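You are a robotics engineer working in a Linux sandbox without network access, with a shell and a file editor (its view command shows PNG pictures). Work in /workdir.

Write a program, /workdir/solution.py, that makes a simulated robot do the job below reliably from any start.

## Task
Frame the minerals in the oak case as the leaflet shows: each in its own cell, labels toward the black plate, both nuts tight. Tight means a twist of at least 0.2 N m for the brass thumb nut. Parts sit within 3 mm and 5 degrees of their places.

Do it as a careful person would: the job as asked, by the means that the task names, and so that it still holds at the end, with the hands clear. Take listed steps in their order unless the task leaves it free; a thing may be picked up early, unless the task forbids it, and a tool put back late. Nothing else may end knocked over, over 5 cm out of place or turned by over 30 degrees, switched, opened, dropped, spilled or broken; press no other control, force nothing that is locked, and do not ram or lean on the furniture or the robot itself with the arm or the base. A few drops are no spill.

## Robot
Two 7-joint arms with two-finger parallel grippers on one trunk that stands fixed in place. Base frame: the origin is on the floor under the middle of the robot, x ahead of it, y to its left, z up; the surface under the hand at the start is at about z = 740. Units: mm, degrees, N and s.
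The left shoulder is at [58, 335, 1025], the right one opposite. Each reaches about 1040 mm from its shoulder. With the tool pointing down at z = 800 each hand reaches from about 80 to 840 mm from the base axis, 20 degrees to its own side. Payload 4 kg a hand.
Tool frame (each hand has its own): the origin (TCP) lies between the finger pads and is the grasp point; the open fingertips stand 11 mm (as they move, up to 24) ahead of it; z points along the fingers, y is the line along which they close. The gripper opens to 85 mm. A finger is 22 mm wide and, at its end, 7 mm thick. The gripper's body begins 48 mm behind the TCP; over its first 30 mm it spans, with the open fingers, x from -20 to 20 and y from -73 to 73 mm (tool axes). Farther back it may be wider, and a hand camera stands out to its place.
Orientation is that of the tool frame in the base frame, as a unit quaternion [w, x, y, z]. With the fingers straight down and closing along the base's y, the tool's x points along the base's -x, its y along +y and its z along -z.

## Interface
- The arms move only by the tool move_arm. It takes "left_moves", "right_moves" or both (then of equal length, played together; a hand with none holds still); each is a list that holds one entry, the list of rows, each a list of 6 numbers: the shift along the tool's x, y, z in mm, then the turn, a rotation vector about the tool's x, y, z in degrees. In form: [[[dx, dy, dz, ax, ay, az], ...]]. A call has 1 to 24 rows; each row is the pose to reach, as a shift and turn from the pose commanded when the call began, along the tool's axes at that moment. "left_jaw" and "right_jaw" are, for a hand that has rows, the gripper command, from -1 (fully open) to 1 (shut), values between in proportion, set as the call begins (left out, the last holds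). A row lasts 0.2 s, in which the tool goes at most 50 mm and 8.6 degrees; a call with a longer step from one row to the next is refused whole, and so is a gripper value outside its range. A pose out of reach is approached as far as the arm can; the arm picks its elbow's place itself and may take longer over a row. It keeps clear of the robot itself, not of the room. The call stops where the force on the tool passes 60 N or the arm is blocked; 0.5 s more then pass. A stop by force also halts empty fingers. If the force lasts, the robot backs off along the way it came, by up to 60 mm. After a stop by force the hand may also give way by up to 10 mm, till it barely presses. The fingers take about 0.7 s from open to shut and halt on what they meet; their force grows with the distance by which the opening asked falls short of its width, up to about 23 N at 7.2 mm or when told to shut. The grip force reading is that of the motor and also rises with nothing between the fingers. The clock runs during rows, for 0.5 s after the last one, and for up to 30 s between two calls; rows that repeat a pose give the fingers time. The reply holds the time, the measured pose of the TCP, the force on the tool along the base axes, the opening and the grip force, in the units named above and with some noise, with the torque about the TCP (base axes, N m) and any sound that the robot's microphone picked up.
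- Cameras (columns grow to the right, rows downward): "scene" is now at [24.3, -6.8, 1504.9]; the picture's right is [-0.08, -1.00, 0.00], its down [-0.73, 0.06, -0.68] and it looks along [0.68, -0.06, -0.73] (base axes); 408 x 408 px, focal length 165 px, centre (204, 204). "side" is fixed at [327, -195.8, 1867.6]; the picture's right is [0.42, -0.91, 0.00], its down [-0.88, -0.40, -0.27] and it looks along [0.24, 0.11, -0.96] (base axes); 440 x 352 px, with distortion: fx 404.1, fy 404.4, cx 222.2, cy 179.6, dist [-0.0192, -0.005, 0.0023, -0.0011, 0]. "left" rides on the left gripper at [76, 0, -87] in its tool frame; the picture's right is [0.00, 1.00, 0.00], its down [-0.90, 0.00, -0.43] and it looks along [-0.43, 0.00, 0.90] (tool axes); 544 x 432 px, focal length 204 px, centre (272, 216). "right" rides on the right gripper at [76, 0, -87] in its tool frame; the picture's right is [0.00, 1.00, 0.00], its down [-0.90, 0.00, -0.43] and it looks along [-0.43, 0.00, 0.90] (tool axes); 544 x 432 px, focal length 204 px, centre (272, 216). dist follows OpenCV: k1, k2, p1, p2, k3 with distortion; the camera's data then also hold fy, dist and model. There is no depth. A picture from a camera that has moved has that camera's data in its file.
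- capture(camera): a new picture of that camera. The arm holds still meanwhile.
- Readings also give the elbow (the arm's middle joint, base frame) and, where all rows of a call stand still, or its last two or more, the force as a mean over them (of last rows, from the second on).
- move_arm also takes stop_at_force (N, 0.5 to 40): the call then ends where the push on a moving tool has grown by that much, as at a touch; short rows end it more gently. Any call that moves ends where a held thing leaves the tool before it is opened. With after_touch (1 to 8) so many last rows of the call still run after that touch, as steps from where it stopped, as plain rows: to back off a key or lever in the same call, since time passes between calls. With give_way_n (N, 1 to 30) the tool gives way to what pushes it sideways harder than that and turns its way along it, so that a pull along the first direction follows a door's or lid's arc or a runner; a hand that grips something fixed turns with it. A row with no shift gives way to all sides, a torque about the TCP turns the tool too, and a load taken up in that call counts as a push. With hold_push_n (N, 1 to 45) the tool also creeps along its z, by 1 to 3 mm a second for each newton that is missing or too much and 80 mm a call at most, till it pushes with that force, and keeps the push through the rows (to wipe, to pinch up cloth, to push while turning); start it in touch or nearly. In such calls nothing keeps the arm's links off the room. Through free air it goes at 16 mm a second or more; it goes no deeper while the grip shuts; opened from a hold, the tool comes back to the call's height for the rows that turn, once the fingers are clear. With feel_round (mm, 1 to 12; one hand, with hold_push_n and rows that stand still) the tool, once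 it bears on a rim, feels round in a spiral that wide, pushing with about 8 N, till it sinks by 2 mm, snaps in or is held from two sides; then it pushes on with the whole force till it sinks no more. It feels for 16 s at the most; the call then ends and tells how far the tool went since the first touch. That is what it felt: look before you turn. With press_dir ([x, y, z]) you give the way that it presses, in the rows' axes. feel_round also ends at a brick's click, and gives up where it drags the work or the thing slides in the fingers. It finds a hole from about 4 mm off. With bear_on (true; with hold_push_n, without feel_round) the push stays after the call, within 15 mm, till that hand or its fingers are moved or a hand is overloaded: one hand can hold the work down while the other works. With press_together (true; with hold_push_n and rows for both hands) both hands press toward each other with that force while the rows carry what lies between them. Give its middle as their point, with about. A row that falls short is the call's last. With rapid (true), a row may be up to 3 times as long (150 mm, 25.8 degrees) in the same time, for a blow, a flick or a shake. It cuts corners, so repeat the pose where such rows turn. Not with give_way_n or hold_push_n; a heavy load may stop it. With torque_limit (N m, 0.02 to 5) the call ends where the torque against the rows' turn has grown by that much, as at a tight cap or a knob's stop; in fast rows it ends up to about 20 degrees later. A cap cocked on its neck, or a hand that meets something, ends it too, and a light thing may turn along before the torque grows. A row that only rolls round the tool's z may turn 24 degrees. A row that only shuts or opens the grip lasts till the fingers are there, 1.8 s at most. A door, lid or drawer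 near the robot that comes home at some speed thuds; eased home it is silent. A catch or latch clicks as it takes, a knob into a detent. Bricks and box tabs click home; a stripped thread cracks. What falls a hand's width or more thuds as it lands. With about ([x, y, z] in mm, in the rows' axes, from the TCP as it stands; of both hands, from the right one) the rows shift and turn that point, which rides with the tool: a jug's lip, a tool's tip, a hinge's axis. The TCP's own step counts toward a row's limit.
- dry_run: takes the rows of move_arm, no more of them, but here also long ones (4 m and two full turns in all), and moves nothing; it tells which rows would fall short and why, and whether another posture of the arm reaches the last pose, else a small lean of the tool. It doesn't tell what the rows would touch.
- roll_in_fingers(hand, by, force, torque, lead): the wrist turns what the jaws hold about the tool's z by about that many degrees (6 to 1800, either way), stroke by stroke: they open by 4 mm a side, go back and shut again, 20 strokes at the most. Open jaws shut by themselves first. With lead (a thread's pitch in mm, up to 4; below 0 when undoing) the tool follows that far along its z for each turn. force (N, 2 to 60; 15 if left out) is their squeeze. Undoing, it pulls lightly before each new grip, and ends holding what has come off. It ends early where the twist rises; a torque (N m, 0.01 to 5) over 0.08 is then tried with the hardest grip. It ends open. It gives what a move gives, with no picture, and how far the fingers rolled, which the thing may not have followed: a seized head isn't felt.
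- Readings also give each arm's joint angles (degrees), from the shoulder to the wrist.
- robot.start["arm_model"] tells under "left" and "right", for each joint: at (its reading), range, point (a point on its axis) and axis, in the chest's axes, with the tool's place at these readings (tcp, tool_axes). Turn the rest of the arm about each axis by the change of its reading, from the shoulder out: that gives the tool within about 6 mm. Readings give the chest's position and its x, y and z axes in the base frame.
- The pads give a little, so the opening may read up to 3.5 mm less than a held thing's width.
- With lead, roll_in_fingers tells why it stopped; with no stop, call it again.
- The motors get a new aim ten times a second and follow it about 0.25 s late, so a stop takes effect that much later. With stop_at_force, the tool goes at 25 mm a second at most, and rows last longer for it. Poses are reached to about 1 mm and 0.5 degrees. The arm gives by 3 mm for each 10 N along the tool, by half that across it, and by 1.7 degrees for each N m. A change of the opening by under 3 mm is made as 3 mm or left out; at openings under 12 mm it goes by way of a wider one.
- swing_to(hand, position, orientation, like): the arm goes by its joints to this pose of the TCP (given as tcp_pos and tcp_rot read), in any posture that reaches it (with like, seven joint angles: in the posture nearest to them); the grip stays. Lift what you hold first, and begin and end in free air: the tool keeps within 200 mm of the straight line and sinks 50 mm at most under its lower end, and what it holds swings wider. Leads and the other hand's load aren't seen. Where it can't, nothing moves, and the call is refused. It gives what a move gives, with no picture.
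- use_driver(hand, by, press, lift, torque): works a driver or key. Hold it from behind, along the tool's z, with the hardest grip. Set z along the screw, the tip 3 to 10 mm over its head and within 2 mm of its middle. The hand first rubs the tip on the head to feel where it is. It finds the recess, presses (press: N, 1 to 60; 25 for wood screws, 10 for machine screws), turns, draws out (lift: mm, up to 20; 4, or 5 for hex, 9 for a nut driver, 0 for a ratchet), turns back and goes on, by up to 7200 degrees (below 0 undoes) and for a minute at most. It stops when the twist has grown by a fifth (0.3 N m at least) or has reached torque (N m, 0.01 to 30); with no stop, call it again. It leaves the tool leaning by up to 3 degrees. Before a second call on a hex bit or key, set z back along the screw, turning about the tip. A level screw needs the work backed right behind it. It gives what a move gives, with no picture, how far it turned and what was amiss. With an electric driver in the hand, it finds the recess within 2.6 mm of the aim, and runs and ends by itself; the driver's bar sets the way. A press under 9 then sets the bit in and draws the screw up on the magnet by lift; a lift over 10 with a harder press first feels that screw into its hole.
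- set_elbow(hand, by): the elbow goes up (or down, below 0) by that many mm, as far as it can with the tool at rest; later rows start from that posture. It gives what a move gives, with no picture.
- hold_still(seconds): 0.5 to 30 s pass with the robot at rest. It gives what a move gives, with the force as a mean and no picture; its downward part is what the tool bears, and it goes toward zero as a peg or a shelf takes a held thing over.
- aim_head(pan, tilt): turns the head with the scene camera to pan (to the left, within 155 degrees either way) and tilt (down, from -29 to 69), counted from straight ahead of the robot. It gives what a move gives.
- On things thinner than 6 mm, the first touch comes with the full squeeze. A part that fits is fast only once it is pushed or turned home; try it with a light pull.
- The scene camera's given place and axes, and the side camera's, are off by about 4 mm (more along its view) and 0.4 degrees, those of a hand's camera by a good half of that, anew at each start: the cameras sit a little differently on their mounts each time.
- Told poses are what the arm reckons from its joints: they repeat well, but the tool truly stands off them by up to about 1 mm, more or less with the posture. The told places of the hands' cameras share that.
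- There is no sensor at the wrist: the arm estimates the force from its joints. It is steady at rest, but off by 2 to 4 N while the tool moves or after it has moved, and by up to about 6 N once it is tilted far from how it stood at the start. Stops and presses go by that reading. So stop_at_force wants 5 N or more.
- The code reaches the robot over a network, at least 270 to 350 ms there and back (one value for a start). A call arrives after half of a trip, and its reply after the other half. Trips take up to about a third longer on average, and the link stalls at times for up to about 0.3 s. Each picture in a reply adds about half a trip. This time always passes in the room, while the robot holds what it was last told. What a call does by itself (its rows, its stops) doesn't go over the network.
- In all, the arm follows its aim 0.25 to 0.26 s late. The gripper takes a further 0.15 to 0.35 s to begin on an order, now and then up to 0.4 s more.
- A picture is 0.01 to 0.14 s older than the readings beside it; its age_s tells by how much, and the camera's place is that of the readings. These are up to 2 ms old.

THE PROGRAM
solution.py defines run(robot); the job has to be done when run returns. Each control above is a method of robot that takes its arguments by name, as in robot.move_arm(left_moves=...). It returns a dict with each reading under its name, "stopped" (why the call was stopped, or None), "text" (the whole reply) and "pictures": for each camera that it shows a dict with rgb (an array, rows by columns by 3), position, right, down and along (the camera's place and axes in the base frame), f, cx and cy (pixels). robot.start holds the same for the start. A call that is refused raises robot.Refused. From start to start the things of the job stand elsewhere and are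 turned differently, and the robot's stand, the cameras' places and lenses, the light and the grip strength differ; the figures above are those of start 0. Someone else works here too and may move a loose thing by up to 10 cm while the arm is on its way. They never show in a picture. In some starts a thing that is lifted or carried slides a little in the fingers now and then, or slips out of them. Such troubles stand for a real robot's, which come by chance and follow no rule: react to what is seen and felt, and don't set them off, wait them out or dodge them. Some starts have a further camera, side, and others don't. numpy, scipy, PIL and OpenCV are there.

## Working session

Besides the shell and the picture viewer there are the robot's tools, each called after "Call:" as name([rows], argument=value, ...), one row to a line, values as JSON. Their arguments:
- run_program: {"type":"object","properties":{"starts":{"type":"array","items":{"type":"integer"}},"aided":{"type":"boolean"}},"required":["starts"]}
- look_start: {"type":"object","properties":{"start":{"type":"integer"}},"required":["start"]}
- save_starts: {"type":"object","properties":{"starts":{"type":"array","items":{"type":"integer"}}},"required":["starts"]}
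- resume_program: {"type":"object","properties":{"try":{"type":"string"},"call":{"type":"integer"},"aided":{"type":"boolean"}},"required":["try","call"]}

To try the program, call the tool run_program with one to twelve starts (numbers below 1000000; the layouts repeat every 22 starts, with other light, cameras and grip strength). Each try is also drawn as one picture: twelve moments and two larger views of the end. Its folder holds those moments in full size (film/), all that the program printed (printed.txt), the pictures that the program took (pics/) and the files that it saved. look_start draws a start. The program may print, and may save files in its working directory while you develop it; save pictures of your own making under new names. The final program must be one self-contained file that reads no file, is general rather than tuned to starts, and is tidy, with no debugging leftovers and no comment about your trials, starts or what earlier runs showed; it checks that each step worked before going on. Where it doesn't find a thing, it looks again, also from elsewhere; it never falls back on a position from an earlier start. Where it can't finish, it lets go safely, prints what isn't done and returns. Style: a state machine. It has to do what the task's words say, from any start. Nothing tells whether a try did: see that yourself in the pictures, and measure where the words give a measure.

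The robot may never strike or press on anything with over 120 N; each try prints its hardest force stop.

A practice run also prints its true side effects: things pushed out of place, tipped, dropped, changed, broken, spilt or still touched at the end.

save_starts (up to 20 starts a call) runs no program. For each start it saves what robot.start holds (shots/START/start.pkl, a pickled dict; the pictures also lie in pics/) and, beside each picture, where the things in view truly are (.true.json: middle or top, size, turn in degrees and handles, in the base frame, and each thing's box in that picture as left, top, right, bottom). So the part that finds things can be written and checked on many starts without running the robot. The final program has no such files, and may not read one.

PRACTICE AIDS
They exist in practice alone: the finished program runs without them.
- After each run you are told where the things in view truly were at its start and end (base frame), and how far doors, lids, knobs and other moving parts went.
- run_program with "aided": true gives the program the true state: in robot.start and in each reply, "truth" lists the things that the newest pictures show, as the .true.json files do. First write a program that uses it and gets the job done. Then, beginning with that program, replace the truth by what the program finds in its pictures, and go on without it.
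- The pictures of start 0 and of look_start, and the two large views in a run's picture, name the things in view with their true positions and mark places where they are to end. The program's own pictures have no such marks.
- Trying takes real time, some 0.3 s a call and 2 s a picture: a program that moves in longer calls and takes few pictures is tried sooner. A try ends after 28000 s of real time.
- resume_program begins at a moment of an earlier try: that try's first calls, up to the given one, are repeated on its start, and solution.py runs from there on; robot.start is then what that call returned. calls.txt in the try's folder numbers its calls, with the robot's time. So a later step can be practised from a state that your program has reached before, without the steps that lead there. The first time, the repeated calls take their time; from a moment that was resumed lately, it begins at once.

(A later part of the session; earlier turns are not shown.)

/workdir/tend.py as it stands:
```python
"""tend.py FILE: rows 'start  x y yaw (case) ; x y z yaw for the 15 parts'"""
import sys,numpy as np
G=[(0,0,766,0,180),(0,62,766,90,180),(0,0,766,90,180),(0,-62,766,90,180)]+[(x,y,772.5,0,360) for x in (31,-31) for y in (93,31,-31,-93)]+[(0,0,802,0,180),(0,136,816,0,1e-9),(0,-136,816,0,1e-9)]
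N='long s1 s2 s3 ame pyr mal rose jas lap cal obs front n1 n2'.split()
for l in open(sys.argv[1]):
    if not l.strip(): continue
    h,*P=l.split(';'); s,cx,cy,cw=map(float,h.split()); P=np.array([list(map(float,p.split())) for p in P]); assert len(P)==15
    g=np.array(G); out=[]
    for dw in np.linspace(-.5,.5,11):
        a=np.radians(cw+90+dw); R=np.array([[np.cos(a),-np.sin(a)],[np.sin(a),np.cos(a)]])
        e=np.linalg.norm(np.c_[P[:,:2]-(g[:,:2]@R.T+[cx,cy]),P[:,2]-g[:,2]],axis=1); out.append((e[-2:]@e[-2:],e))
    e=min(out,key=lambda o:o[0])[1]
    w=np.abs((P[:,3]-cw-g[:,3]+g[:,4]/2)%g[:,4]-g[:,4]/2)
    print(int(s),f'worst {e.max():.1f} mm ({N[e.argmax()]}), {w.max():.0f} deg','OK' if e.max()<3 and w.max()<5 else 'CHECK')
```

View /workdir/v/a.png

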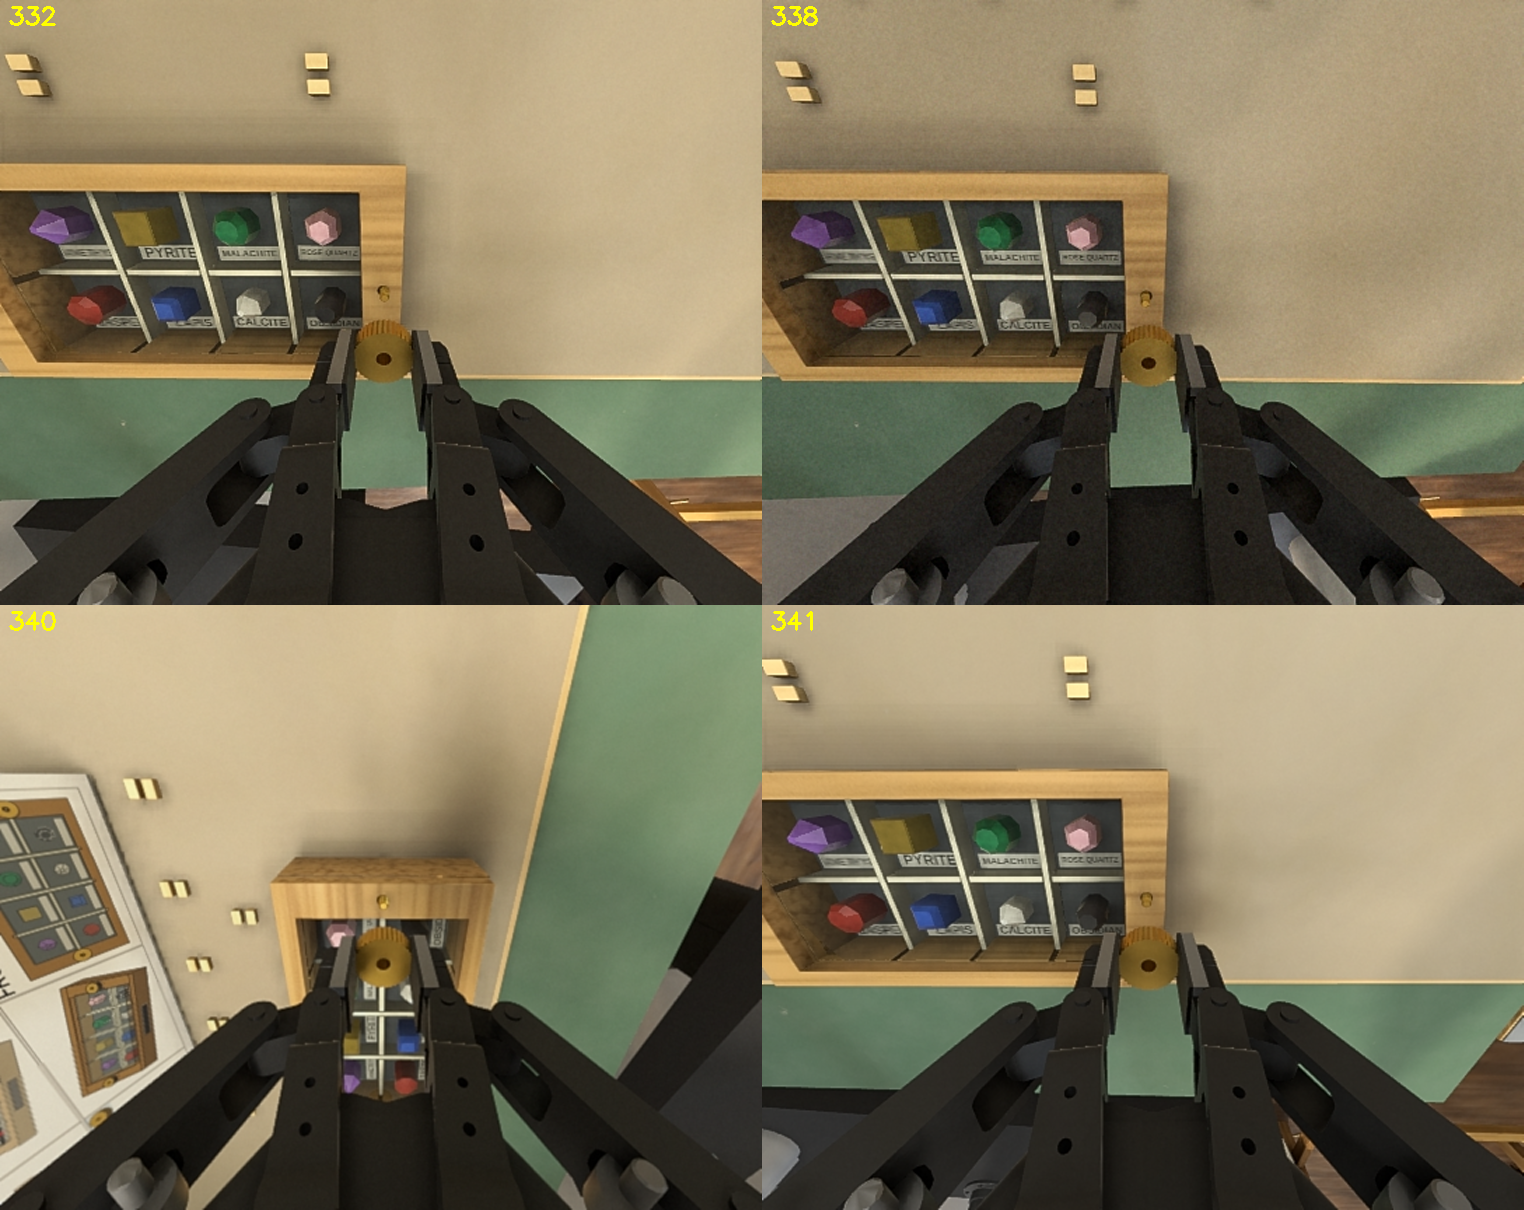

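```bash
cd /workdir && ls runs/049_start341/film && cat > t.py <<'E'
import glob,cv2,numpy as np
F=sorted(glob.glob('runs/049_start341/pics/*_right.png'))
ims=[cv2.resize(cv2.imread(f),None,fx=1.5,fy=1.5,interpolation=cv2.INTER_CUBIC) for f in (F[1],F[4])]
cv2.imwrite('v/a.png',np.hstack(ims))
E
python t.py
```

```text
00_0s.png
01_51s.png
02_84s.png
03_167s.png
04_239s.png
05_300s.png
06_418s.png
07_518s.png
08_709s.png
09_993s.png
10_1130s.png
11_1406s.png
```

View /workdir/v/a.png

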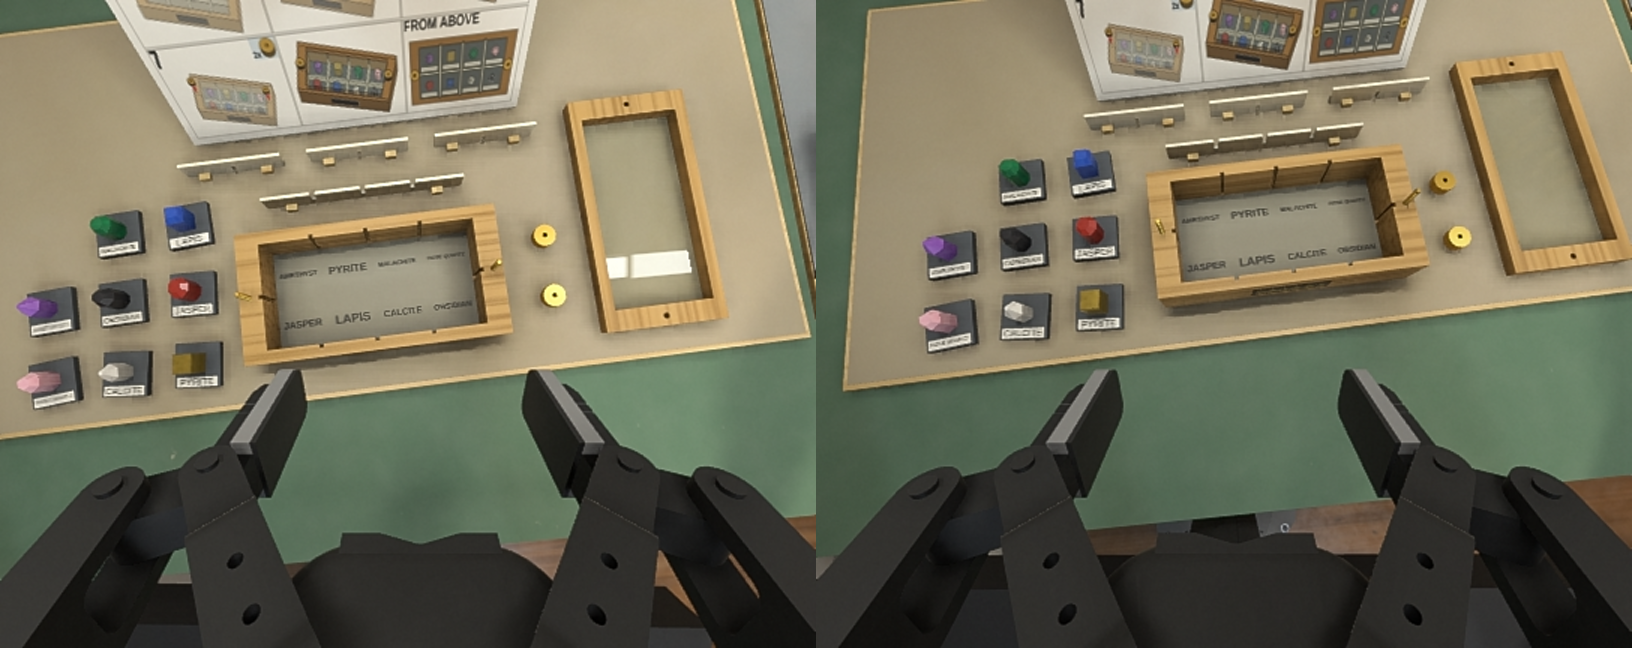

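Call:
run_program(starts=[342,343,344,345,346,347,348,349,350,351,352,354])

```text
start 342: the program ran to its end; ended at 1385 s after 436 calls; force stops 0; side effects: none; picture: runs/050_start342/film.png
truly, at the start (base frame, mm): oak specimen case middle [568.0, -82.0, 784.0], turned -94.0 degrees; long divider middle [693.0, -92.0, 760.0], turned -94.0 degrees; short divider middle [760.0, 64.0, 760.0], turned -94.0 degrees; short divider middle [748.0, -96.0, 760.0], turned -94.0 degrees; short divider middle [736.0, -256.0, 760.0], turned -94.0 degrees; amethyst specimen middle [621.0, 316.0, 767.0], turned -91.0 degrees; pyrite specimen middle [520.0, 147.0, 766.0], turned -98.0 degrees; malachite specimen middle [702.0, 221.0, 766.0], turned -92.0 degrees; rose quartz specimen middle [534.0, 322.0, 767.0], turned -89.0 degrees; jasper specimen middle [608.0, 140.0, 766.0], turned -96.0 degrees; lapis specimen middle [696.0, 134.0, 766.0], turned -90.0 degrees; calcite specimen middle [527.0, 235.0, 767.0], turned -99.0 degrees; obsidian specimen middle [615.0, 228.0, 767.0], turned -93.0 degrees; glazed oak front middle [602.0, -431.0, 756.0], turned -4.0 degrees; brass thumb nut middle [517.0, -294.0, 756.0], turned -94.0 degrees; brass thumb nut middle [592.0, -300.0, 756.0], turned -94.0 degrees
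truly, at the end (base frame, mm): oak specimen case middle [568.0, -82.0, 784.0], turned -95.0 degrees; long divider middle [568.0, -82.0, 766.0], turned -94.0 degrees; short divider middle [573.0, -20.0, 766.0], turned 175.0 degrees; short divider middle [568.0, -82.0, 766.0], turned 175.0 degrees; short divider middle [563.0, -143.0, 766.0], turned 175.0 degrees; amethyst specimen middle [607.0, 8.0, 773.0], turned -94.0 degrees; pyrite specimen middle [602.0, -53.0, 772.0], turned -94.0 degrees; malachite specimen middle [597.0, -115.0, 772.0], turned -94.0 degrees; rose quartz specimen middle [592.0, -177.0, 773.0], turned -95.0 degrees; jasper specimen middle [545.0, 14.0, 772.0], turned -94.0 degrees; lapis specimen middle [541.0, -48.0, 772.0], turned -95.0 degrees; calcite specimen middle [535.0, -110.0, 773.0], turned -94.0 degrees; obsidian specimen middle [530.0, -172.0, 773.0], turned -94.0 degrees; glazed oak front middle [568.0, -81.0, 802.0], turned 85.0 degrees; brass thumb nut middle [579.0, 54.0, 816.0], turned -110.0 degrees; brass thumb nut middle [557.0, -217.0, 816.0], turned -112.0 degrees
The case is filled and closed, and both nuts are tight.

start 343: the program ran to its end; ended at 1588 s after 529 calls; force stops 0; side effects: none; picture: runs/050_start343/film.png
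truly, at the start (base frame, mm): oak specimen case middle [593.0, -171.0, 784.0], turned -95.0 degrees; long divider middle [717.0, -181.0, 760.0], turned -95.0 degrees; short divider middle [785.0, -27.0, 760.0], turned -95.0 degrees; short divider middle [772.0, -186.0, 760.0], turned -95.0 degrees; short divider middle [759.0, -345.0, 760.0], turned -95.0 degrees; amethyst specimen middle [649.0, 227.0, 767.0], turned -92.0 degrees; pyrite specimen middle [547.0, 58.0, 766.0], turned -99.0 degrees; malachite specimen middle [729.0, 132.0, 766.0], turned -93.0 degrees; rose quartz specimen middle [561.0, 234.0, 767.0], turned -90.0 degrees; jasper specimen middle [634.0, 51.0, 766.0], turned -97.0 degrees; lapis specimen middle [722.0, 44.0, 766.0], turned -91.0 degrees; calcite specimen middle [554.0, 146.0, 767.0], turned -100.0 degrees; obsidian specimen middle [642.0, 139.0, 767.0], turned -94.0 degrees; glazed oak front middle [624.0, -520.0, 756.0], turned -5.0 degrees; brass thumb nut middle [540.0, -383.0, 756.0], turned -95.0 degrees; brass thumb nut middle [615.0, -389.0, 756.0], turned -95.0 degrees
truly, at the end (base frame, mm): oak specimen case middle [593.0, -171.0, 784.0], turned -95.0 degrees; long divider middle [593.0, -171.0, 766.0], turned -95.0 degrees; short divider middle [599.0, -110.0, 766.0], turned 175.0 degrees; short divider middle [593.0, -172.0, 766.0], turned 175.0 degrees; short divider middle [588.0, -233.0, 766.0], turned 175.0 degrees; amethyst specimen middle [632.0, -81.0, 773.0], turned -94.0 degrees; pyrite specimen middle [627.0, -143.0, 772.0], turned -95.0 degrees; malachite specimen middle [620.0, -205.0, 772.0], turned -95.0 degrees; rose quartz specimen middle [616.0, -266.0, 773.0], turned -95.0 degrees; jasper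 specimen middle [571.0, -76.0, 772.0], turned -93.0 degrees; lapis specimen middle [565.0, -138.0, 772.0], turned -95.0 degrees; calcite specimen middle [560.0, -200.0, 773.0], turned -95.0 degrees; obsidian specimen middle [554.0, -261.0, 773.0], turned -95.0 degrees; glazed oak front middle [592.0, -170.0, 802.0], turned 85.0 degrees; brass thumb nut middle [604.0, -36.0, 816.0], turned -113.0 degrees; brass thumb nut middle [581.0, -307.0, 816.0], turned -115.0 degrees
The calcite slipped out of the fingers.
The case is filled and closed, and both nuts are tight.

start 344: the program ran to its end; ended at 1506 s after 471 calls; force stops 0; side effects: none; picture: runs/050_start344/film.png
truly, at the start (base frame, mm): oak specimen case middle [582.0, -71.0, 784.0], turned -89.0 degrees; long divider middle [707.0, -69.0, 760.0], turned -89.0 degrees; short divider middle [759.0, 92.0, 760.0], turned -89.0 degrees; short divider middle [762.0, -68.0, 760.0], turned -89.0 degrees; short divider middle [765.0, -228.0, 760.0], turned -89.0 degrees; amethyst specimen middle [598.0, 331.0, 767.0], turned -86.0 degrees; pyrite specimen middle [513.0, 153.0, 766.0], turned -93.0 degrees; malachite specimen middle [687.0, 244.0, 766.0], turned -87.0 degrees; rose quartz specimen middle [510.0, 329.0, 767.0], turned -84.0 degrees; jasper specimen middle [601.0, 155.0, 766.0], turned -91.0 degrees; lapis specimen middle [689.0, 156.0, 766.0], turned -85.0 degrees; calcite specimen middle [511.0, 241.0, 767.0], turned -94.0 degrees; obsidian specimen middle [599.0, 243.0, 767.0], turned -88.0 degrees; glazed oak front middle [648.0, -415.0, 756.0], turned 1.0 degrees; brass thumb nut middle [551.0, -286.0, 756.0], turned -89.0 degrees; brass thumb nut middle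 [626.0, -285.0, 756.0], turned -89.0 degrees
truly, at the end (base frame, mm): oak specimen case middle [581.0, -70.0, 784.0], turned -89.0 degrees; long divider middle [582.0, -70.0, 766.0], turned -89.0 degrees; short divider middle [581.0, -8.0, 766.0], turned 1.0 degrees; short divider middle [582.0, -70.0, 766.0], turned -179.0 degrees; short divider middle [583.0, -132.0, 766.0], turned -179.0 degrees; amethyst specimen middle [612.0, 23.0, 773.0], turned -90.0 degrees; pyrite specimen middle [612.0, -38.0, 772.0], turned -89.0 degrees; malachite specimen middle [612.0, -101.0, 772.0], turned -89.0 degrees; rose quartz specimen middle [613.0, -163.0, 773.0], turned -90.0 degrees; jasper specimen middle [549.0, 23.0, 772.0], turned -90.0 degrees; lapis specimen middle [550.0, -40.0, 772.0], turned -89.0 degrees; calcite specimen middle [551.0, -102.0, 773.0], turned -89.0 degrees; obsidian specimen middle [551.0, -163.0, 773.0], turned -89.0 degrees; glazed oak front middle [581.0, -70.0, 802.0], turned 91.0 degrees; brass thumb nut middle [580.0, 66.0, 816.0], turned -98.0 degrees; brass thumb nut middle [583.0, -206.0, 816.0], turned -99.0 degrees
The long divider slipped out of the fingers.
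The case is filled and closed, and both nuts are tight.

start 345: the program ran to its end; ended at 1599 s after 552 calls; force stops 0; side effects: none; picture: runs/050_start345/film.png
truly, at the start (base frame, mm): oak specimen case middle [561.0, -51.0, 784.0], turned -93.0 degrees; long divider middle [686.0, -59.0, 760.0], turned -93.0 degrees; short divider middle [751.0, 97.0, 760.0], turned -93.0 degrees; short divider middle [741.0, -62.0, 760.0], turned -93.0 degrees; short divider middle [731.0, -222.0, 760.0], turned -93.0 degrees; amethyst specimen middle [609.0, 347.0, 767.0], turned -90.0 degrees; pyrite specimen middle [510.0, 177.0, 766.0], turned -97.0 degrees; malachite specimen middle [691.0, 254.0, 766.0], turned -91.0 degrees; rose quartz specimen middle [521.0, 353.0, 767.0], turned -88.0 degrees; jasper specimen middle [598.0, 172.0, 766.0], turned -95.0 degrees; lapis specimen middle [686.0, 166.0, 766.0], turned -89.0 degrees; calcite specimen middle [515.0, 265.0, 767.0], turned -98.0 degrees; obsidian specimen middle [603.0, 260.0, 767.0], turned -92.0 degrees; glazed oak front middle [600.0, -399.0, 756.0], turned -3.0 degrees; brass thumb nut middle [513.0, -264.0, 756.0], turned -93.0 degrees; brass thumb nut middle [588.0, -268.0, 756.0], turned -93.0 degrees
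truly, at the end (base frame, mm): oak specimen case middle [561.0, -51.0, 784.0], turned -94.0 degrees; long divider middle [561.0, -51.0, 766.0], turned -94.0 degrees; short divider middle [565.0, 11.0, 766.0], turned -4.0 degrees; short divider middle [561.0, -50.0, 766.0], turned 176.0 degrees; short divider middle [557.0, -112.0, 766.0], turned 176.0 degrees; amethyst specimen middle [600.0, 40.0, 773.0], turned -94.0 degrees; pyrite specimen middle [595.0, -21.0, 772.0], turned -94.0 degrees; malachite specimen middle [590.0, -84.0, 772.0], turned -94.0 degrees; rose quartz specimen middle [587.0, -145.0, 773.0], turned -94.0 degrees; jasper specimen middle [537.0, 44.0, 772.0], turned -93.0 degrees; lapis specimen middle [533.0, -18.0, 772.0], turned -94.0 degrees; calcite specimen middle [529.0, -79.0, 773.0], turned -95.0 degrees; obsidian specimen middle [523.0, -142.0, 773.0], turned -93.0 degrees; glazed oak front middle [561.0, -50.0, 802.0], turned 86.0 degrees; brass thumb nut middle [570.0, 85.0, 816.0], turned -112.0 degrees; brass thumb nut middle [552.0, -186.0, 816.0], turned -113.0 degrees
The thumb nut slipped out of the fingers.
The case is filled and closed, and both nuts are tight.

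start 346: the program ran to its end; ended at 1479 s after 485 calls; force stops 0; side effects: none; picture: runs/050_start346/film.png
truly, at the start (base frame, mm): oak specimen case middle [576.0, -52.0, 784.0], turned -101.0 degrees; long divider middle [698.0, -76.0, 760.0], turned -101.0 degrees; short divider middle [783.0, 70.0, 760.0], turned -101.0 degrees; short divider middle [752.0, -87.0, 760.0], turned -101.0 degrees; short divider middle [721.0, -244.0, 760.0], turned -101.0 degrees; amethyst specimen middle [677.0, 337.0, 767.0], turned -98.0 degrees; pyrite specimen middle [556.0, 182.0, 766.0], turned -105.0 degrees; malachite specimen middle [746.0, 233.0, 766.0], turned -99.0 degrees; rose quartz specimen middle [590.0, 354.0, 767.0], turned -96.0 degrees; jasper specimen middle [642.0, 164.0, 766.0], turned -103.0 degrees; lapis specimen middle [729.0, 147.0, 766.0], turned -97.0 degrees; calcite specimen middle [573.0, 268.0, 767.0], turned -106.0 degrees; obsidian specimen middle [660.0, 251.0, 767.0], turned -100.0 degrees; glazed oak front middle [567.0, -402.0, 756.0], turned -11.0 degrees; brass thumb nut middle [499.0, -256.0, 756.0], turned -101.0 degrees; brass thumb nut middle [573.0, -270.0, 756.0], turned -101.0 degrees
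truly, at the end (base frame, mm): oak specimen case middle [576.0, -52.0, 784.0], turned -101.0 degrees; long divider middle [576.0, -52.0, 766.0], turned -101.0 degrees; short divider middle [588.0, 9.0, 766.0], turned 169.0 degrees; short divider middle [576.0, -52.0, 766.0], turned 169.0 degrees; short divider middle [563.0, -112.0, 766.0], turned 169.0 degrees; amethyst specimen middle [625.0, 33.0, 773.0], turned -101.0 degrees; pyrite specimen middle [613.0, -28.0, 772.0], turned -102.0 degrees; malachite specimen middle [600.0, -89.0, 772.0], turned -101.0 degrees; rose quartz specimen middle [587.0, -149.0, 773.0], turned -102.0 degrees; jasper specimen middle [564.0, 45.0, 772.0], turned -101.0 degrees; lapis specimen middle [552.0, -15.0, 772.0], turned -100.0 degrees; calcite specimen middle [540.0, -77.0, 773.0], turned -102.0 degrees; obsidian specimen middle [528.0, -137.0, 773.0], turned -102.0 degrees; glazed oak front middle [576.0, -52.0, 802.0], turned 79.0 degrees; brass thumb nut middle [603.0, 81.0, 816.0], turned -126.0 degrees; brass thumb nut middle [549.0, -185.0, 816.0], turned -125.0 degrees
The case is filled and closed, and both nuts are tight.

start 347: the program ran to its end; ended at 1791 s after 609 calls; force stops 0; side effects: none; picture: runs/050_start347/film.png
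truly, at the start (base frame, mm): oak specimen case middle [587.0, -118.0, 784.0], turned -91.0 degrees; long divider middle [712.0, -122.0, 760.0], turned -91.0 degrees; short divider middle [771.0, 37.0, 760.0], turned -91.0 degrees; short divider middle [767.0, -123.0, 760.0], turned -91.0 degrees; short divider middle [763.0, -283.0, 760.0], turned -91.0 degrees; amethyst specimen middle [621.0, 282.0, 767.0], turned -88.0 degrees; pyrite specimen middle [528.0, 108.0, 766.0], turned -95.0 degrees; malachite specimen middle [706.0, 192.0, 766.0], turned -89.0 degrees; rose quartz specimen middle [533.0, 284.0, 767.0], turned -86.0 degrees; jasper specimen middle [616.0, 106.0, 766.0], turned -93.0 degrees; lapis specimen middle [704.0, 104.0, 766.0], turned -87.0 degrees; calcite specimen middle [530.0, 196.0, 767.0], turned -96.0 degrees; obsidian specimen middle [618.0, 194.0, 767.0], turned -90.0 degrees; glazed oak front middle [638.0, -465.0, 756.0], turned -1.0 degrees; brass thumb nut middle [547.0, -333.0, 756.0], turned -91.0 degrees; brass thumb nut middle [622.0, -334.0, 756.0], turned -91.0 degrees
truly, at the end (base frame, mm): oak specimen case middle [587.0, -118.0, 784.0], turned -92.0 degrees; long divider middle [588.0, -118.0, 766.0], turned -92.0 degrees; short divider middle [589.0, -55.0, 766.0], turned -2.0 degrees; short divider middle [587.0, -118.0, 766.0], turned 178.0 degrees; short divider middle [586.0, -179.0, 766.0], turned 178.0 degrees; amethyst specimen middle [622.0, -25.0, 773.0], turned -91.0 degrees; pyrite specimen middle [620.0, -87.0, 772.0], turned -92.0 degrees; malachite specimen middle [618.0, -149.0, 772.0], turned -92.0 degrees; rose quartz specimen middle [616.0, -211.0, 773.0], turned -92.0 degrees; jasper specimen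 middle [561.0, -23.0, 772.0], turned -91.0 degrees; lapis specimen middle [558.0, -85.0, 772.0], turned -91.0 degrees; calcite specimen middle [556.0, -147.0, 773.0], turned -92.0 degrees; obsidian specimen middle [554.0, -209.0, 773.0], turned -92.0 degrees; glazed oak front middle [587.0, -117.0, 802.0], turned 88.0 degrees; brass thumb nut middle [591.0, 18.0, 816.0], turned -108.0 degrees; brass thumb nut middle [583.0, -253.0, 816.0], turned -109.0 degrees
The glazed front slipped out of the fingers.
The case is filled and closed, and both nuts are tight.

start 348: the program ran to its end; ended at 1702 s after 568 calls; force stops 0; side effects: none; picture: runs/050_start348/film.png
truly, at the start (base frame, mm): oak specimen case middle [530.0, -116.0, 784.0], turned -100.0 degrees; long divider middle [653.0, -138.0, 760.0], turned -100.0 degrees; short divider middle [735.0, 10.0, 760.0], turned -100.0 degrees; short divider middle [707.0, -147.0, 760.0], turned -100.0 degrees; short divider middle [680.0, -305.0, 760.0], turned -100.0 degrees; amethyst specimen middle [622.0, 275.0, 767.0], turned -97.0 degrees; pyrite specimen middle [505.0, 117.0, 766.0], turned -104.0 degrees; malachite specimen middle [693.0, 173.0, 766.0], turned -98.0 degrees; rose quartz specimen middle [535.0, 290.0, 767.0], turned -95.0 degrees; jasper specimen middle [592.0, 102.0, 766.0], turned -102.0 degrees; lapis specimen middle [678.0, 86.0, 766.0], turned -96.0 degrees; calcite specimen middle [520.0, 203.0, 767.0], turned -105.0 degrees; obsidian specimen middle [607.0, 188.0, 767.0], turned -99.0 degrees; glazed oak front middle [530.0, -466.0, 756.0], turned -10.0 degrees; brass thumb nut middle [459.0, -322.0, 756.0], turned -100.0 degrees; brass thumb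 nut middle [533.0, -335.0, 756.0], turned -100.0 degrees
truly, at the end (base frame, mm): oak specimen case middle [530.0, -116.0, 784.0], turned -100.0 degrees; long divider middle [530.0, -116.0, 766.0], turned -100.0 degrees; short divider middle [540.0, -55.0, 766.0], turned 170.0 degrees; short divider middle [530.0, -116.0, 766.0], turned 170.0 degrees; short divider middle [519.0, -177.0, 766.0], turned 170.0 degrees; amethyst specimen middle [576.0, -30.0, 773.0], turned -100.0 degrees; pyrite specimen middle [566.0, -91.0, 772.0], turned -100.0 degrees; malachite specimen middle [556.0, -153.0, 772.0], turned -100.0 degrees; rose quartz specimen middle [544.0, -214.0, 773.0], turned -100.0 degrees; jasper specimen middle [515.0, -20.0, 772.0], turned -100.0 degrees; lapis specimen middle [503.0, -79.0, 772.0], turned -100.0 degrees; calcite specimen middle [494.0, -143.0, 773.0], turned -100.0 degrees; obsidian specimen middle [482.0, -203.0, 773.0], turned -99.0 degrees; glazed oak front middle [530.0, -115.0, 802.0], turned 80.0 degrees; brass thumb nut middle [553.0, 18.0, 816.0], turned -128.0 degrees; brass thumb nut middle [506.0, -250.0, 816.0], turned -122.0 degrees
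The calcite slipped out of the fingers.
The glazed front slipped out of the fingers.
The case is filled and closed, and both nuts are tight.

start 349: the program ran to its end; ended at 1713 s after 559 calls; force stops 0; side effects: none; picture: runs/050_start349/film.png
truly, at the start (base frame, mm): oak specimen case middle [579.0, -140.0, 784.0], turned -90.0 degrees; long divider middle [704.0, -140.0, 760.0], turned -90.0 degrees; short divider middle [758.0, 20.0, 760.0], turned -90.0 degrees; short divider middle [759.0, -140.0, 760.0], turned -90.0 degrees; short divider middle [759.0, -300.0, 760.0], turned -90.0 degrees; amethyst specimen middle [600.0, 261.0, 767.0], turned -87.0 degrees; pyrite specimen middle [513.0, 85.0, 766.0], turned -94.0 degrees; malachite specimen middle [689.0, 173.0, 766.0], turned -88.0 degrees; rose quartz specimen middle [512.0, 261.0, 767.0], turned -85.0 degrees; jasper specimen middle [601.0, 85.0, 766.0], turned -92.0 degrees; lapis specimen middle [689.0, 85.0, 766.0], turned -86.0 degrees; calcite specimen middle [513.0, 173.0, 767.0], turned -95.0 degrees; obsidian specimen middle [601.0, 173.0, 767.0], turned -89.0 degrees; glazed oak front middle [640.0, -485.0, 756.0], turned 0.0 degrees; brass thumb nut middle [544.0, -355.0, 756.0], turned -90.0 degrees; brass thumb nut middle [619.0, -355.0, 756.0], turned -90.0 degrees
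truly, at the end (base frame, mm): oak specimen case middle [579.0, -141.0, 784.0], turned -90.0 degrees; long divider middle [579.0, -142.0, 766.0], turned -90.0 degrees; short divider middle [578.0, -80.0, 766.0], turned 0.0 degrees; short divider middle [579.0, -142.0, 766.0], turned -180.0 degrees; short divider middle [579.0, -203.0, 766.0], turned 180.0 degrees; amethyst specimen middle [610.0, -49.0, 773.0], turned -90.0 degrees; pyrite specimen middle [611.0, -110.0, 772.0], turned -90.0 degrees; malachite specimen middle [610.0, -172.0, 772.0], turned -90.0 degrees; rose quartz specimen middle [611.0, -235.0, 773.0], turned -90.0 degrees; jasper specimen middle [548.0, -48.0, 772.0], turned -90.0 degrees; lapis specimen middle [549.0, -111.0, 772.0], turned -90.0 degrees; calcite specimen middle [548.0, -173.0, 773.0], turned -90.0 degrees; obsidian specimen middle [547.0, -234.0, 773.0], turned -90.0 degrees; glazed oak front middle [579.0, -142.0, 802.0], turned 90.0 degrees; brass thumb nut middle [579.0, -5.0, 816.0], turned -99.0 degrees; brass thumb nut middle [579.0, -277.0, 816.0], turned -100.0 degrees
The amethyst slipped out of the fingers.
The pyrite slipped out of the fingers.
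The case is filled and closed, and both nuts are tight.

start 350: the program ran to its end; ended at 1652 s after 562 calls; force stops 0; side effects: none; picture: runs/050_start350/film.png
truly, at the start (base frame, mm): oak specimen case middle [565.0, 28.0, 784.0], turned -84.0 degrees; long divider middle [689.0, 40.0, 760.0], turned -84.0 degrees; short divider middle [728.0, 204.0, 760.0], turned -84.0 degrees; short divider middle [744.0, 45.0, 760.0], turned -84.0 degrees; short divider middle [760.0, -114.0, 760.0], turned -84.0 degrees; amethyst specimen middle [549.0, 429.0, 767.0], turned -81.0 degrees; pyrite specimen middle [478.0, 245.0, 766.0], turned -88.0 degrees; malachite specimen middle [645.0, 350.0, 766.0], turned -82.0 degrees; rose quartz specimen middle [461.0, 421.0, 767.0], turned -79.0 degrees; jasper specimen middle [566.0, 254.0, 766.0], turned -86.0 degrees; lapis specimen middle [654.0, 262.0, 766.0], turned -80.0 degrees; calcite specimen middle [470.0, 333.0, 767.0], turned -89.0 degrees; obsidian specimen middle [557.0, 341.0, 767.0], turned -83.0 degrees; glazed oak front middle [658.0, -310.0, 756.0], turned 6.0 degrees; brass thumb nut middle [551.0, -190.0, 756.0], turned -84.0 degrees; brass thumb nut middle [626.0, -182.0, 756.0], turned -84.0 degrees
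truly, at the end (base frame, mm): oak specimen case middle [565.0, 28.0, 784.0], turned -84.0 degrees; long divider middle [566.0, 28.0, 766.0], turned -84.0 degrees; short divider middle [559.0, 90.0, 766.0], turned 6.0 degrees; short divider middle [565.0, 28.0, 766.0], turned 6.0 degrees; short divider middle [571.0, -34.0, 766.0], turned -174.0 degrees; amethyst specimen middle [588.0, 123.0, 773.0], turned -84.0 degrees; pyrite specimen middle [594.0, 60.0, 772.0], turned -84.0 degrees; malachite specimen middle [600.0, -1.0, 772.0], turned -85.0 degrees; rose quartz specimen middle [606.0, -63.0, 773.0], turned -85.0 degrees; jasper specimen middle [527.0, 117.0, 772.0], turned -84.0 degrees; lapis specimen middle [532.0, 56.0, 772.0], turned -84.0 degrees; calcite specimen middle [539.0, -7.0, 773.0], turned -85.0 degrees; obsidian specimen middle [545.0, -68.0, 773.0], turned -84.0 degrees; glazed oak front middle [565.0, 28.0, 802.0], turned 95.0 degrees; brass thumb nut middle [552.0, 163.0, 816.0], turned -95.0 degrees; brass thumb nut middle [578.0, -108.0, 816.0], turned -92.0 degrees
The case is filled and closed, and both nuts are tight.

start 351: the program ran to its end; ended at 1467 s after 483 calls; force stops 0; side effects: none; picture: runs/050_start351/film.png
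truly, at the start (base frame, mm): oak specimen case middle [591.0, -118.0, 784.0], turned -95.0 degrees; long divider middle [715.0, -129.0, 760.0], turned -95.0 degrees; short divider middle [784.0, 26.0, 760.0], turned -95.0 degrees; short divider middle [770.0, -134.0, 760.0], turned -95.0 degrees; short divider middle [756.0, -293.0, 760.0], turned -95.0 degrees; amethyst specimen middle [649.0, 280.0, 767.0], turned -92.0 degrees; pyrite specimen middle [546.0, 112.0, 766.0], turned -99.0 degrees; malachite specimen middle [729.0, 184.0, 766.0], turned -93.0 degrees; rose quartz specimen middle [562.0, 288.0, 767.0], turned -90.0 degrees; jasper specimen middle [634.0, 104.0, 766.0], turned -97.0 degrees; lapis specimen middle [721.0, 97.0, 766.0], turned -91.0 degrees; calcite specimen middle [554.0, 200.0, 767.0], turned -100.0 degrees; obsidian specimen middle [642.0, 192.0, 767.0], turned -94.0 degrees; glazed oak front middle [620.0, -467.0, 756.0], turned -5.0 degrees; brass thumb nut middle [537.0, -329.0, 756.0], turned -95.0 degrees; brass thumb nut middle [611.0, -335.0, 756.0], turned -95.0 degrees
truly, at the end (base frame, mm): oak specimen case middle [591.0, -118.0, 784.0], turned -95.0 degrees; long divider middle [591.0, -118.0, 766.0], turned -95.0 degrees; short divider middle [596.0, -56.0, 766.0], turned 175.0 degrees; short divider middle [591.0, -118.0, 766.0], turned 175.0 degrees; short divider middle [586.0, -179.0, 766.0], turned 175.0 degrees; amethyst specimen middle [630.0, -28.0, 773.0], turned -95.0 degrees; pyrite specimen middle [625.0, -89.0, 772.0], turned -94.0 degrees; malachite specimen middle [619.0, -152.0, 772.0], turned -95.0 degrees; rose quartz specimen middle [614.0, -213.0, 773.0], turned -95.0 degrees; jasper specimen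 middle [569.0, -23.0, 772.0], turned -94.0 degrees; lapis specimen middle [564.0, -85.0, 772.0], turned -95.0 degrees; calcite specimen middle [559.0, -147.0, 773.0], turned -95.0 degrees; obsidian specimen middle [552.0, -208.0, 773.0], turned -95.0 degrees; glazed oak front middle [591.0, -118.0, 802.0], turned 85.0 degrees; brass thumb nut middle [603.0, 18.0, 816.0], turned -120.0 degrees; brass thumb nut middle [578.0, -253.0, 816.0], turned -121.0 degrees
The case is filled and closed, and both nuts are tight.

start 352: the program ran to its end; ended at 1566 s after 511 calls; force stops 0; side effects: none; picture: runs/050_start352/film.png
truly, at the start (base frame, mm): oak specimen case middle [563.0, -104.0, 784.0], turned -89.0 degrees; long divider middle [688.0, -102.0, 760.0], turned -89.0 degrees; short divider middle [741.0, 58.0, 760.0], turned -89.0 degrees; short divider middle [743.0, -102.0, 760.0], turned -89.0 degrees; short divider middle [746.0, -262.0, 760.0], turned -89.0 degrees; amethyst specimen middle [580.0, 297.0, 767.0], turned -86.0 degrees; pyrite specimen middle [495.0, 120.0, 766.0], turned -93.0 degrees; malachite specimen middle [670.0, 210.0, 766.0], turned -87.0 degrees; rose quartz specimen middle [492.0, 296.0, 767.0], turned -84.0 degrees; jasper specimen middle [583.0, 121.0, 766.0], turned -91.0 degrees; lapis specimen middle [671.0, 122.0, 766.0], turned -85.0 degrees; calcite specimen middle [494.0, 208.0, 767.0], turned -94.0 degrees; obsidian specimen middle [582.0, 209.0, 767.0], turned -88.0 degrees; glazed oak front middle [629.0, -448.0, 756.0], turned 1.0 degrees; brass thumb nut middle [532.0, -320.0, 756.0], turned -89.0 degrees; brass thumb nut middle [607.0, -319.0, 756.0], turned -89.0 degrees
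truly, at the end (base frame, mm): oak specimen case middle [563.0, -104.0, 784.0], turned -89.0 degrees; long divider middle [564.0, -105.0, 766.0], turned -89.0 degrees; short divider middle [563.0, -42.0, 766.0], turned 1.0 degrees; short divider middle [564.0, -105.0, 766.0], turned -179.0 degrees; short divider middle [565.0, -166.0, 766.0], turned -179.0 degrees; amethyst specimen middle [594.0, -12.0, 773.0], turned -89.0 degrees; pyrite specimen middle [595.0, -73.0, 772.0], turned -90.0 degrees; malachite specimen middle [595.0, -136.0, 772.0], turned -89.0 degrees; rose quartz specimen middle [597.0, -198.0, 773.0], turned -90.0 degrees; jasper specimen middle [532.0, -12.0, 772.0], turned -89.0 degrees; lapis specimen middle [534.0, -74.0, 772.0], turned -89.0 degrees; calcite specimen middle [533.0, -136.0, 773.0], turned -89.0 degrees; obsidian specimen middle [533.0, -198.0, 773.0], turned -89.0 degrees; glazed oak front middle [564.0, -104.0, 802.0], turned 91.0 degrees; brass thumb nut middle [562.0, 32.0, 816.0], turned -98.0 degrees; brass thumb nut middle [565.0, -240.0, 816.0], turned -98.0 degrees
The case is filled and closed, and both nuts are tight.

start 354: the program ran to its end; ended at 1471 s after 478 calls; force stops 0; side effects: none; picture: runs/050_start354/film.png
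truly, at the start (base frame, mm): oak specimen case middle [641.0, 111.0, 784.0], turned -81.0 degrees; long divider middle [764.0, 131.0, 760.0], turned -81.0 degrees; short divider middle [793.0, 297.0, 760.0], turned -81.0 degrees; short divider middle [818.0, 139.0, 760.0], turned -81.0 degrees; short divider middle [843.0, -19.0, 760.0], turned -81.0 degrees; amethyst specimen middle [601.0, 511.0, 767.0], turned -78.0 degrees; pyrite specimen middle [541.0, 323.0, 766.0], turned -85.0 degrees; malachite specimen middle [701.0, 438.0, 766.0], turned -79.0 degrees; rose quartz specimen middle [514.0, 497.0, 767.0], turned -76.0 degrees; jasper specimen middle [628.0, 337.0, 766.0], turned -83.0 degrees; lapis specimen middle [715.0, 351.0, 766.0], turned -77.0 degrees; calcite specimen middle [527.0, 410.0, 767.0], turned -86.0 degrees; obsidian specimen middle [614.0, 424.0, 767.0], turned -80.0 degrees; glazed oak front middle [754.0, -220.0, 756.0], turned 9.0 degrees; brass thumb nut middle [640.0, -107.0, 756.0], turned -81.0 degrees; brass thumb nut middle [714.0, -95.0, 756.0], turned -81.0 degrees
truly, at the end (base frame, mm): oak specimen case middle [641.0, 111.0, 784.0], turned -81.0 degrees; long divider middle [641.0, 111.0, 766.0], turned -81.0 degrees; short divider middle [631.0, 172.0, 766.0], turned 9.0 degrees; short divider middle [641.0, 111.0, 766.0], turned 9.0 degrees; short divider middle [650.0, 50.0, 766.0], turned 9.0 degrees; amethyst specimen middle [658.0, 208.0, 773.0], turned -81.0 degrees; pyrite specimen middle [667.0, 147.0, 772.0], turned -81.0 degrees; malachite specimen middle [677.0, 85.0, 772.0], turned -81.0 degrees; rose quartz specimen middle [687.0, 24.0, 773.0], turned -81.0 degrees; jasper specimen middle [597.0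, 198.0, 772.0], turned -81.0 degrees; lapis specimen middle [606.0, 137.0, 772.0], turned -80.0 degrees; calcite specimen middle [616.0, 76.0, 773.0], turned -81.0 degrees; obsidian specimen middle [626.0, 15.0, 773.0], turned -81.0 degrees; glazed oak front middle [641.0, 112.0, 802.0], turned 99.0 degrees; brass thumb nut middle [620.0, 246.0, 816.0], turned -88.0 degrees; brass thumb nut middle [662.0, -23.0, 816.0], turned -93.0 degrees
The case is filled and closed, and both nuts are tight.
```

```bash
cd /workdir && cat > e050.txt <<'E'
342 568 -82 -95;568 -82 766 -94;573 -20 766 175;568 -82 766 175;563 -143 766 175;607 8 773 -94;602 -53 772 -94;597 -115 772 -94;592 -177 773 -95;545 14 772 -94;541 -48 772 -95;535 -110 773 -94;530 -172 773 -94;568 -81 802 85;579 54 816 0;557 -217 816 0
343 593 -171 -95;593 -171 766 -95;599 -110 766 175;593 -172 766 175;588 -233 766 175;632 -81 773 -94;627 -143 772 -95;620 -205 772 -95;616 -266 773 -95;571 -76 772 -93;565 -138 772 -95;560 -200 773 -95;554 -261 773 -95;592 -170 802 85;604 -36 816 0;581 -307 816 0
344 581 -70 -89;582 -70 766 -89;581 -8 766 1;582 -70 766 -179;583 -132 766 -179;612 23 773 -90;612 -38 772 -89;612 -101 772 -89;613 -163 773 -90;549 23 772 -90;550 -40 772 -89;551 -102 773 -89;551 -163 773 -89;581 -70 802 91;580 66 816 0;583 -206 816 0
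345 561 -51 -94;561 -51 766 -94;565 11 766 -4;561 -50 766 176;557 -112 766 176;600 40 773 -94;595 -21 772 -94;590 -84 772 -94;587 -145 773 -94;537 44 772 -93;533 -18 772 -94;529 -79 773 -95;523 -142 773 -93;561 -50 802 86;570 85 816 0;552 -186 816 0
346 576 -52 -101;576 -52 766 -101;588 9 766 169;576 -52 766 169;563 -112 766 169;625 33 773 -101;613 -28 772 -102;600 -89 772 -101;587 -149 773 -102;564 45 772 -101;552 -15 772 -100;540 -77 773 -102;528 -137 773 -102;576 -52 802 79;603 81 816 0;549 -185 816 0
347 587 -118 -92;588 -118 766 -92;589 -55 766 -2;587 -118 766 178;586 -179 766 178;622 -25 773 -91;620 -87 772 -92;618 -149 772 -92;616 -211 773 -92;561 -23 772 -91;558 -85 772 -91;556 -147 773 -92;554 -209 773 -92;587 -117 802 88;591 18 816 0;583 -253 816 0
348 530 -116 -100;530 -116 766 -100;540 -55 766 170;530 -116 766 170;519 -177 766 170;576 -30 773 -100;566 -91 772 -100;556 -153 772 -100;544 -214 773 -100;515 -20 772 -100;503 -79 772 -100;494 -143 773 -100;482 -203 773 -99;530 -115 802 80;553 18 816 0;506 -250 816 0
349 579 -141 -90;579 -142 766 -90;578 -80 766 0;579 -142 766 -180;579 -203 766 180;610 -49 773 -90;611 -110 772 -90;610 -172 772 -90;611 -235 773 -90;548 -48 772 -90;549 -111 772 -90;548 -173 773 -90;547 -234 773 -90;579 -142 802 90;579 -5 816 0;579 -277 816 0
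350 565 28 -84;566 28 766 -84;559 90 766 6;565 28 766 6;571 -34 766 -174;588 123 773 -84;594 60 772 -84;600 -1 772 -85;606 -63 773 -85;527 117 772 -84;532 56 772 -84;539 -7 773 -85;545 -68 773 -84;565 28 802 95;552 163 816 0;578 -108 816 0
351 591 -118 -95;591 -118 766 -95;596 -56 766 175;591 -118 766 175;586 -179 766 175;630 -28 773 -95;625 -89 772 -94;619 -152 772 -95;614 -213 773 -95;569 -23 772 -94;564 -85 772 -95;559 -147 773 -95;552 -208 773 -95;591 -118 802 85;603 18 816 0;578 -253 816 0
352 563 -104 -89;564 -105 766 -89;563 -42 766 1;564 -105 766 -179;565 -166 766 -179;594 -12 773 -89;595 -73 772 -90;595 -136 772 -89;597 -198 773 -90;532 -12 772 -89;534 -74 772 -89;533 -136 773 -89;533 -198 773 -89;564 -104 802 91;562 32 816 0;565 -240 816 0
354 641 111 -81;641 111 766 -81;631 172 766 9;641 111 766 9;650 50 766 9;658 208 773 -81;667 147 772 -81;677 85 772 -81;687 24 773 -81;597 198 772 -81;606 137 772 -80;616 76 773 -81;626 15 773 -81;641 112 802 99;620 246 816 0;662 -23 816 0
E
python tend.py e050.txt
echo; grep -c slipped runs/049_*/printed.txt runs/050_*/printed.txt | grep -v ':0'; cat runs/049_*/printed.txt runs/050_*/printed.txt | sort | uniq -c; cat runs/049_*/printed.txt runs/050_*/printed.txt | grep -c slipped
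md5sum solution.py runs/049_start330/solution.py runs/050_start354/solution.py
cat > t.py <<'E'
import glob,cv2,numpy as np
ims=[]
for s in (344,347,348,349):
    f=sorted(glob.glob(f'runs/050_start{s}/pics/*.png'))[-2]
    im=cv2.imread(f)[:330]; im=cv2.resize(im,None,fx=1.3,fy=1.3,interpolation=cv2.INTER_CUBIC); cv2.putText(im,str(s),(8,24),0,0.8,(0,255,255),2); ims.append(im)
cv2.imwrite('v/a.png',np.vstack([np.hstack(ims[:2]),np.hstack(ims[2:])]))
E
python t.py
```

```text
342 worst 1.6 mm (lap), 1 deg OK
343 worst 1.4 mm (mal), 2 deg OK
344 worst 1.4 mm (s3), 1 deg OK
345 worst 2.0 mm (ame), 1 deg OK
346 worst 1.1 mm (cal), 1 deg OK
347 worst 2.5 mm (jas), 1 deg OK
348 worst 2.2 mm (lap), 1 deg OK
349 worst 1.5 mm (rose), 0 deg OK
350 worst 2.3 mm (cal), 1 deg OK
351 worst 2.1 mm (cal), 1 deg OK
352 worst 2.5 mm (rose), 1 deg OK
354 worst 1.5 mm (obs), 1 deg OK

runs/049_start332/printed.txt:2
runs/049_start334/printed.txt:1
runs/049_start340/printed.txt:3
runs/050_start343/printed.txt:1
runs/050_start344/printed.txt:1
runs/050_start345/printed.txt:1
runs/050_start347/printed.txt:1
runs/050_start348/printed.txt:2
runs/050_start349/printed.txt:2
      1 The amethyst slipped out of the fingers.
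      2 The calcite slipped out of the fingers.
     24 The case is filled and closed, and both nuts are tight.
      2 The glazed front slipped out of the fingers.
      1 The lapis slipped out of the fingers.
      1 The long divider slipped out of the fingers.
      1 The obsidian slipped out of the fingers.
      2 The pyrite slipped out of the fingers.
      1 The short divider slipped out of the fingers.
      3 The thumb nut slipped out of the fingers.
14
35075eb8bc65f09fbba4b93517941f0b  solution.py
35075eb8bc65f09fbba4b93517941f0b  runs/049_start330/solution.py
35075eb8bc65f09fbba4b93517941f0b  runs/050_start354/solution.py
```

View /workdir/v/a.png

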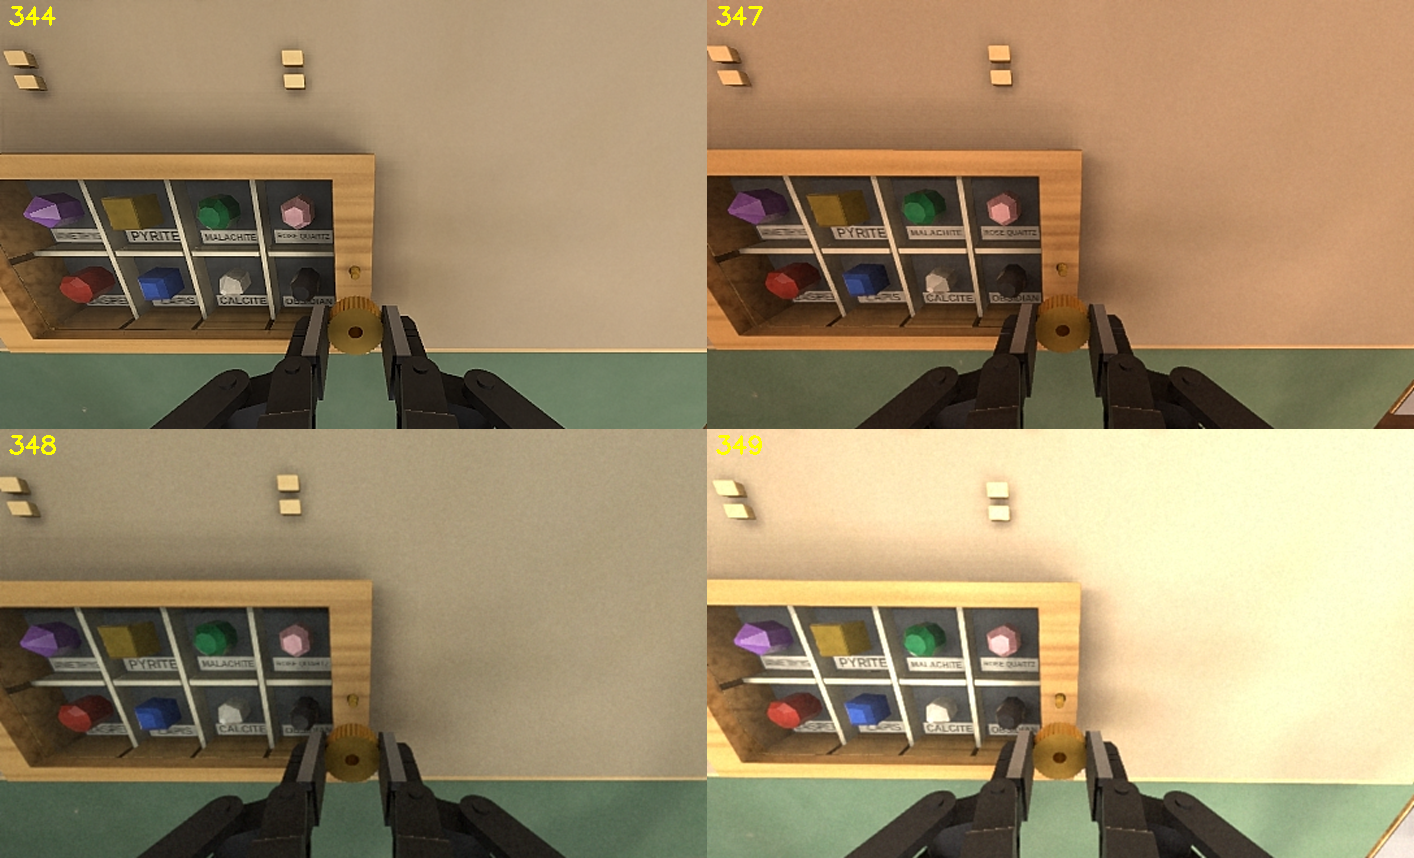

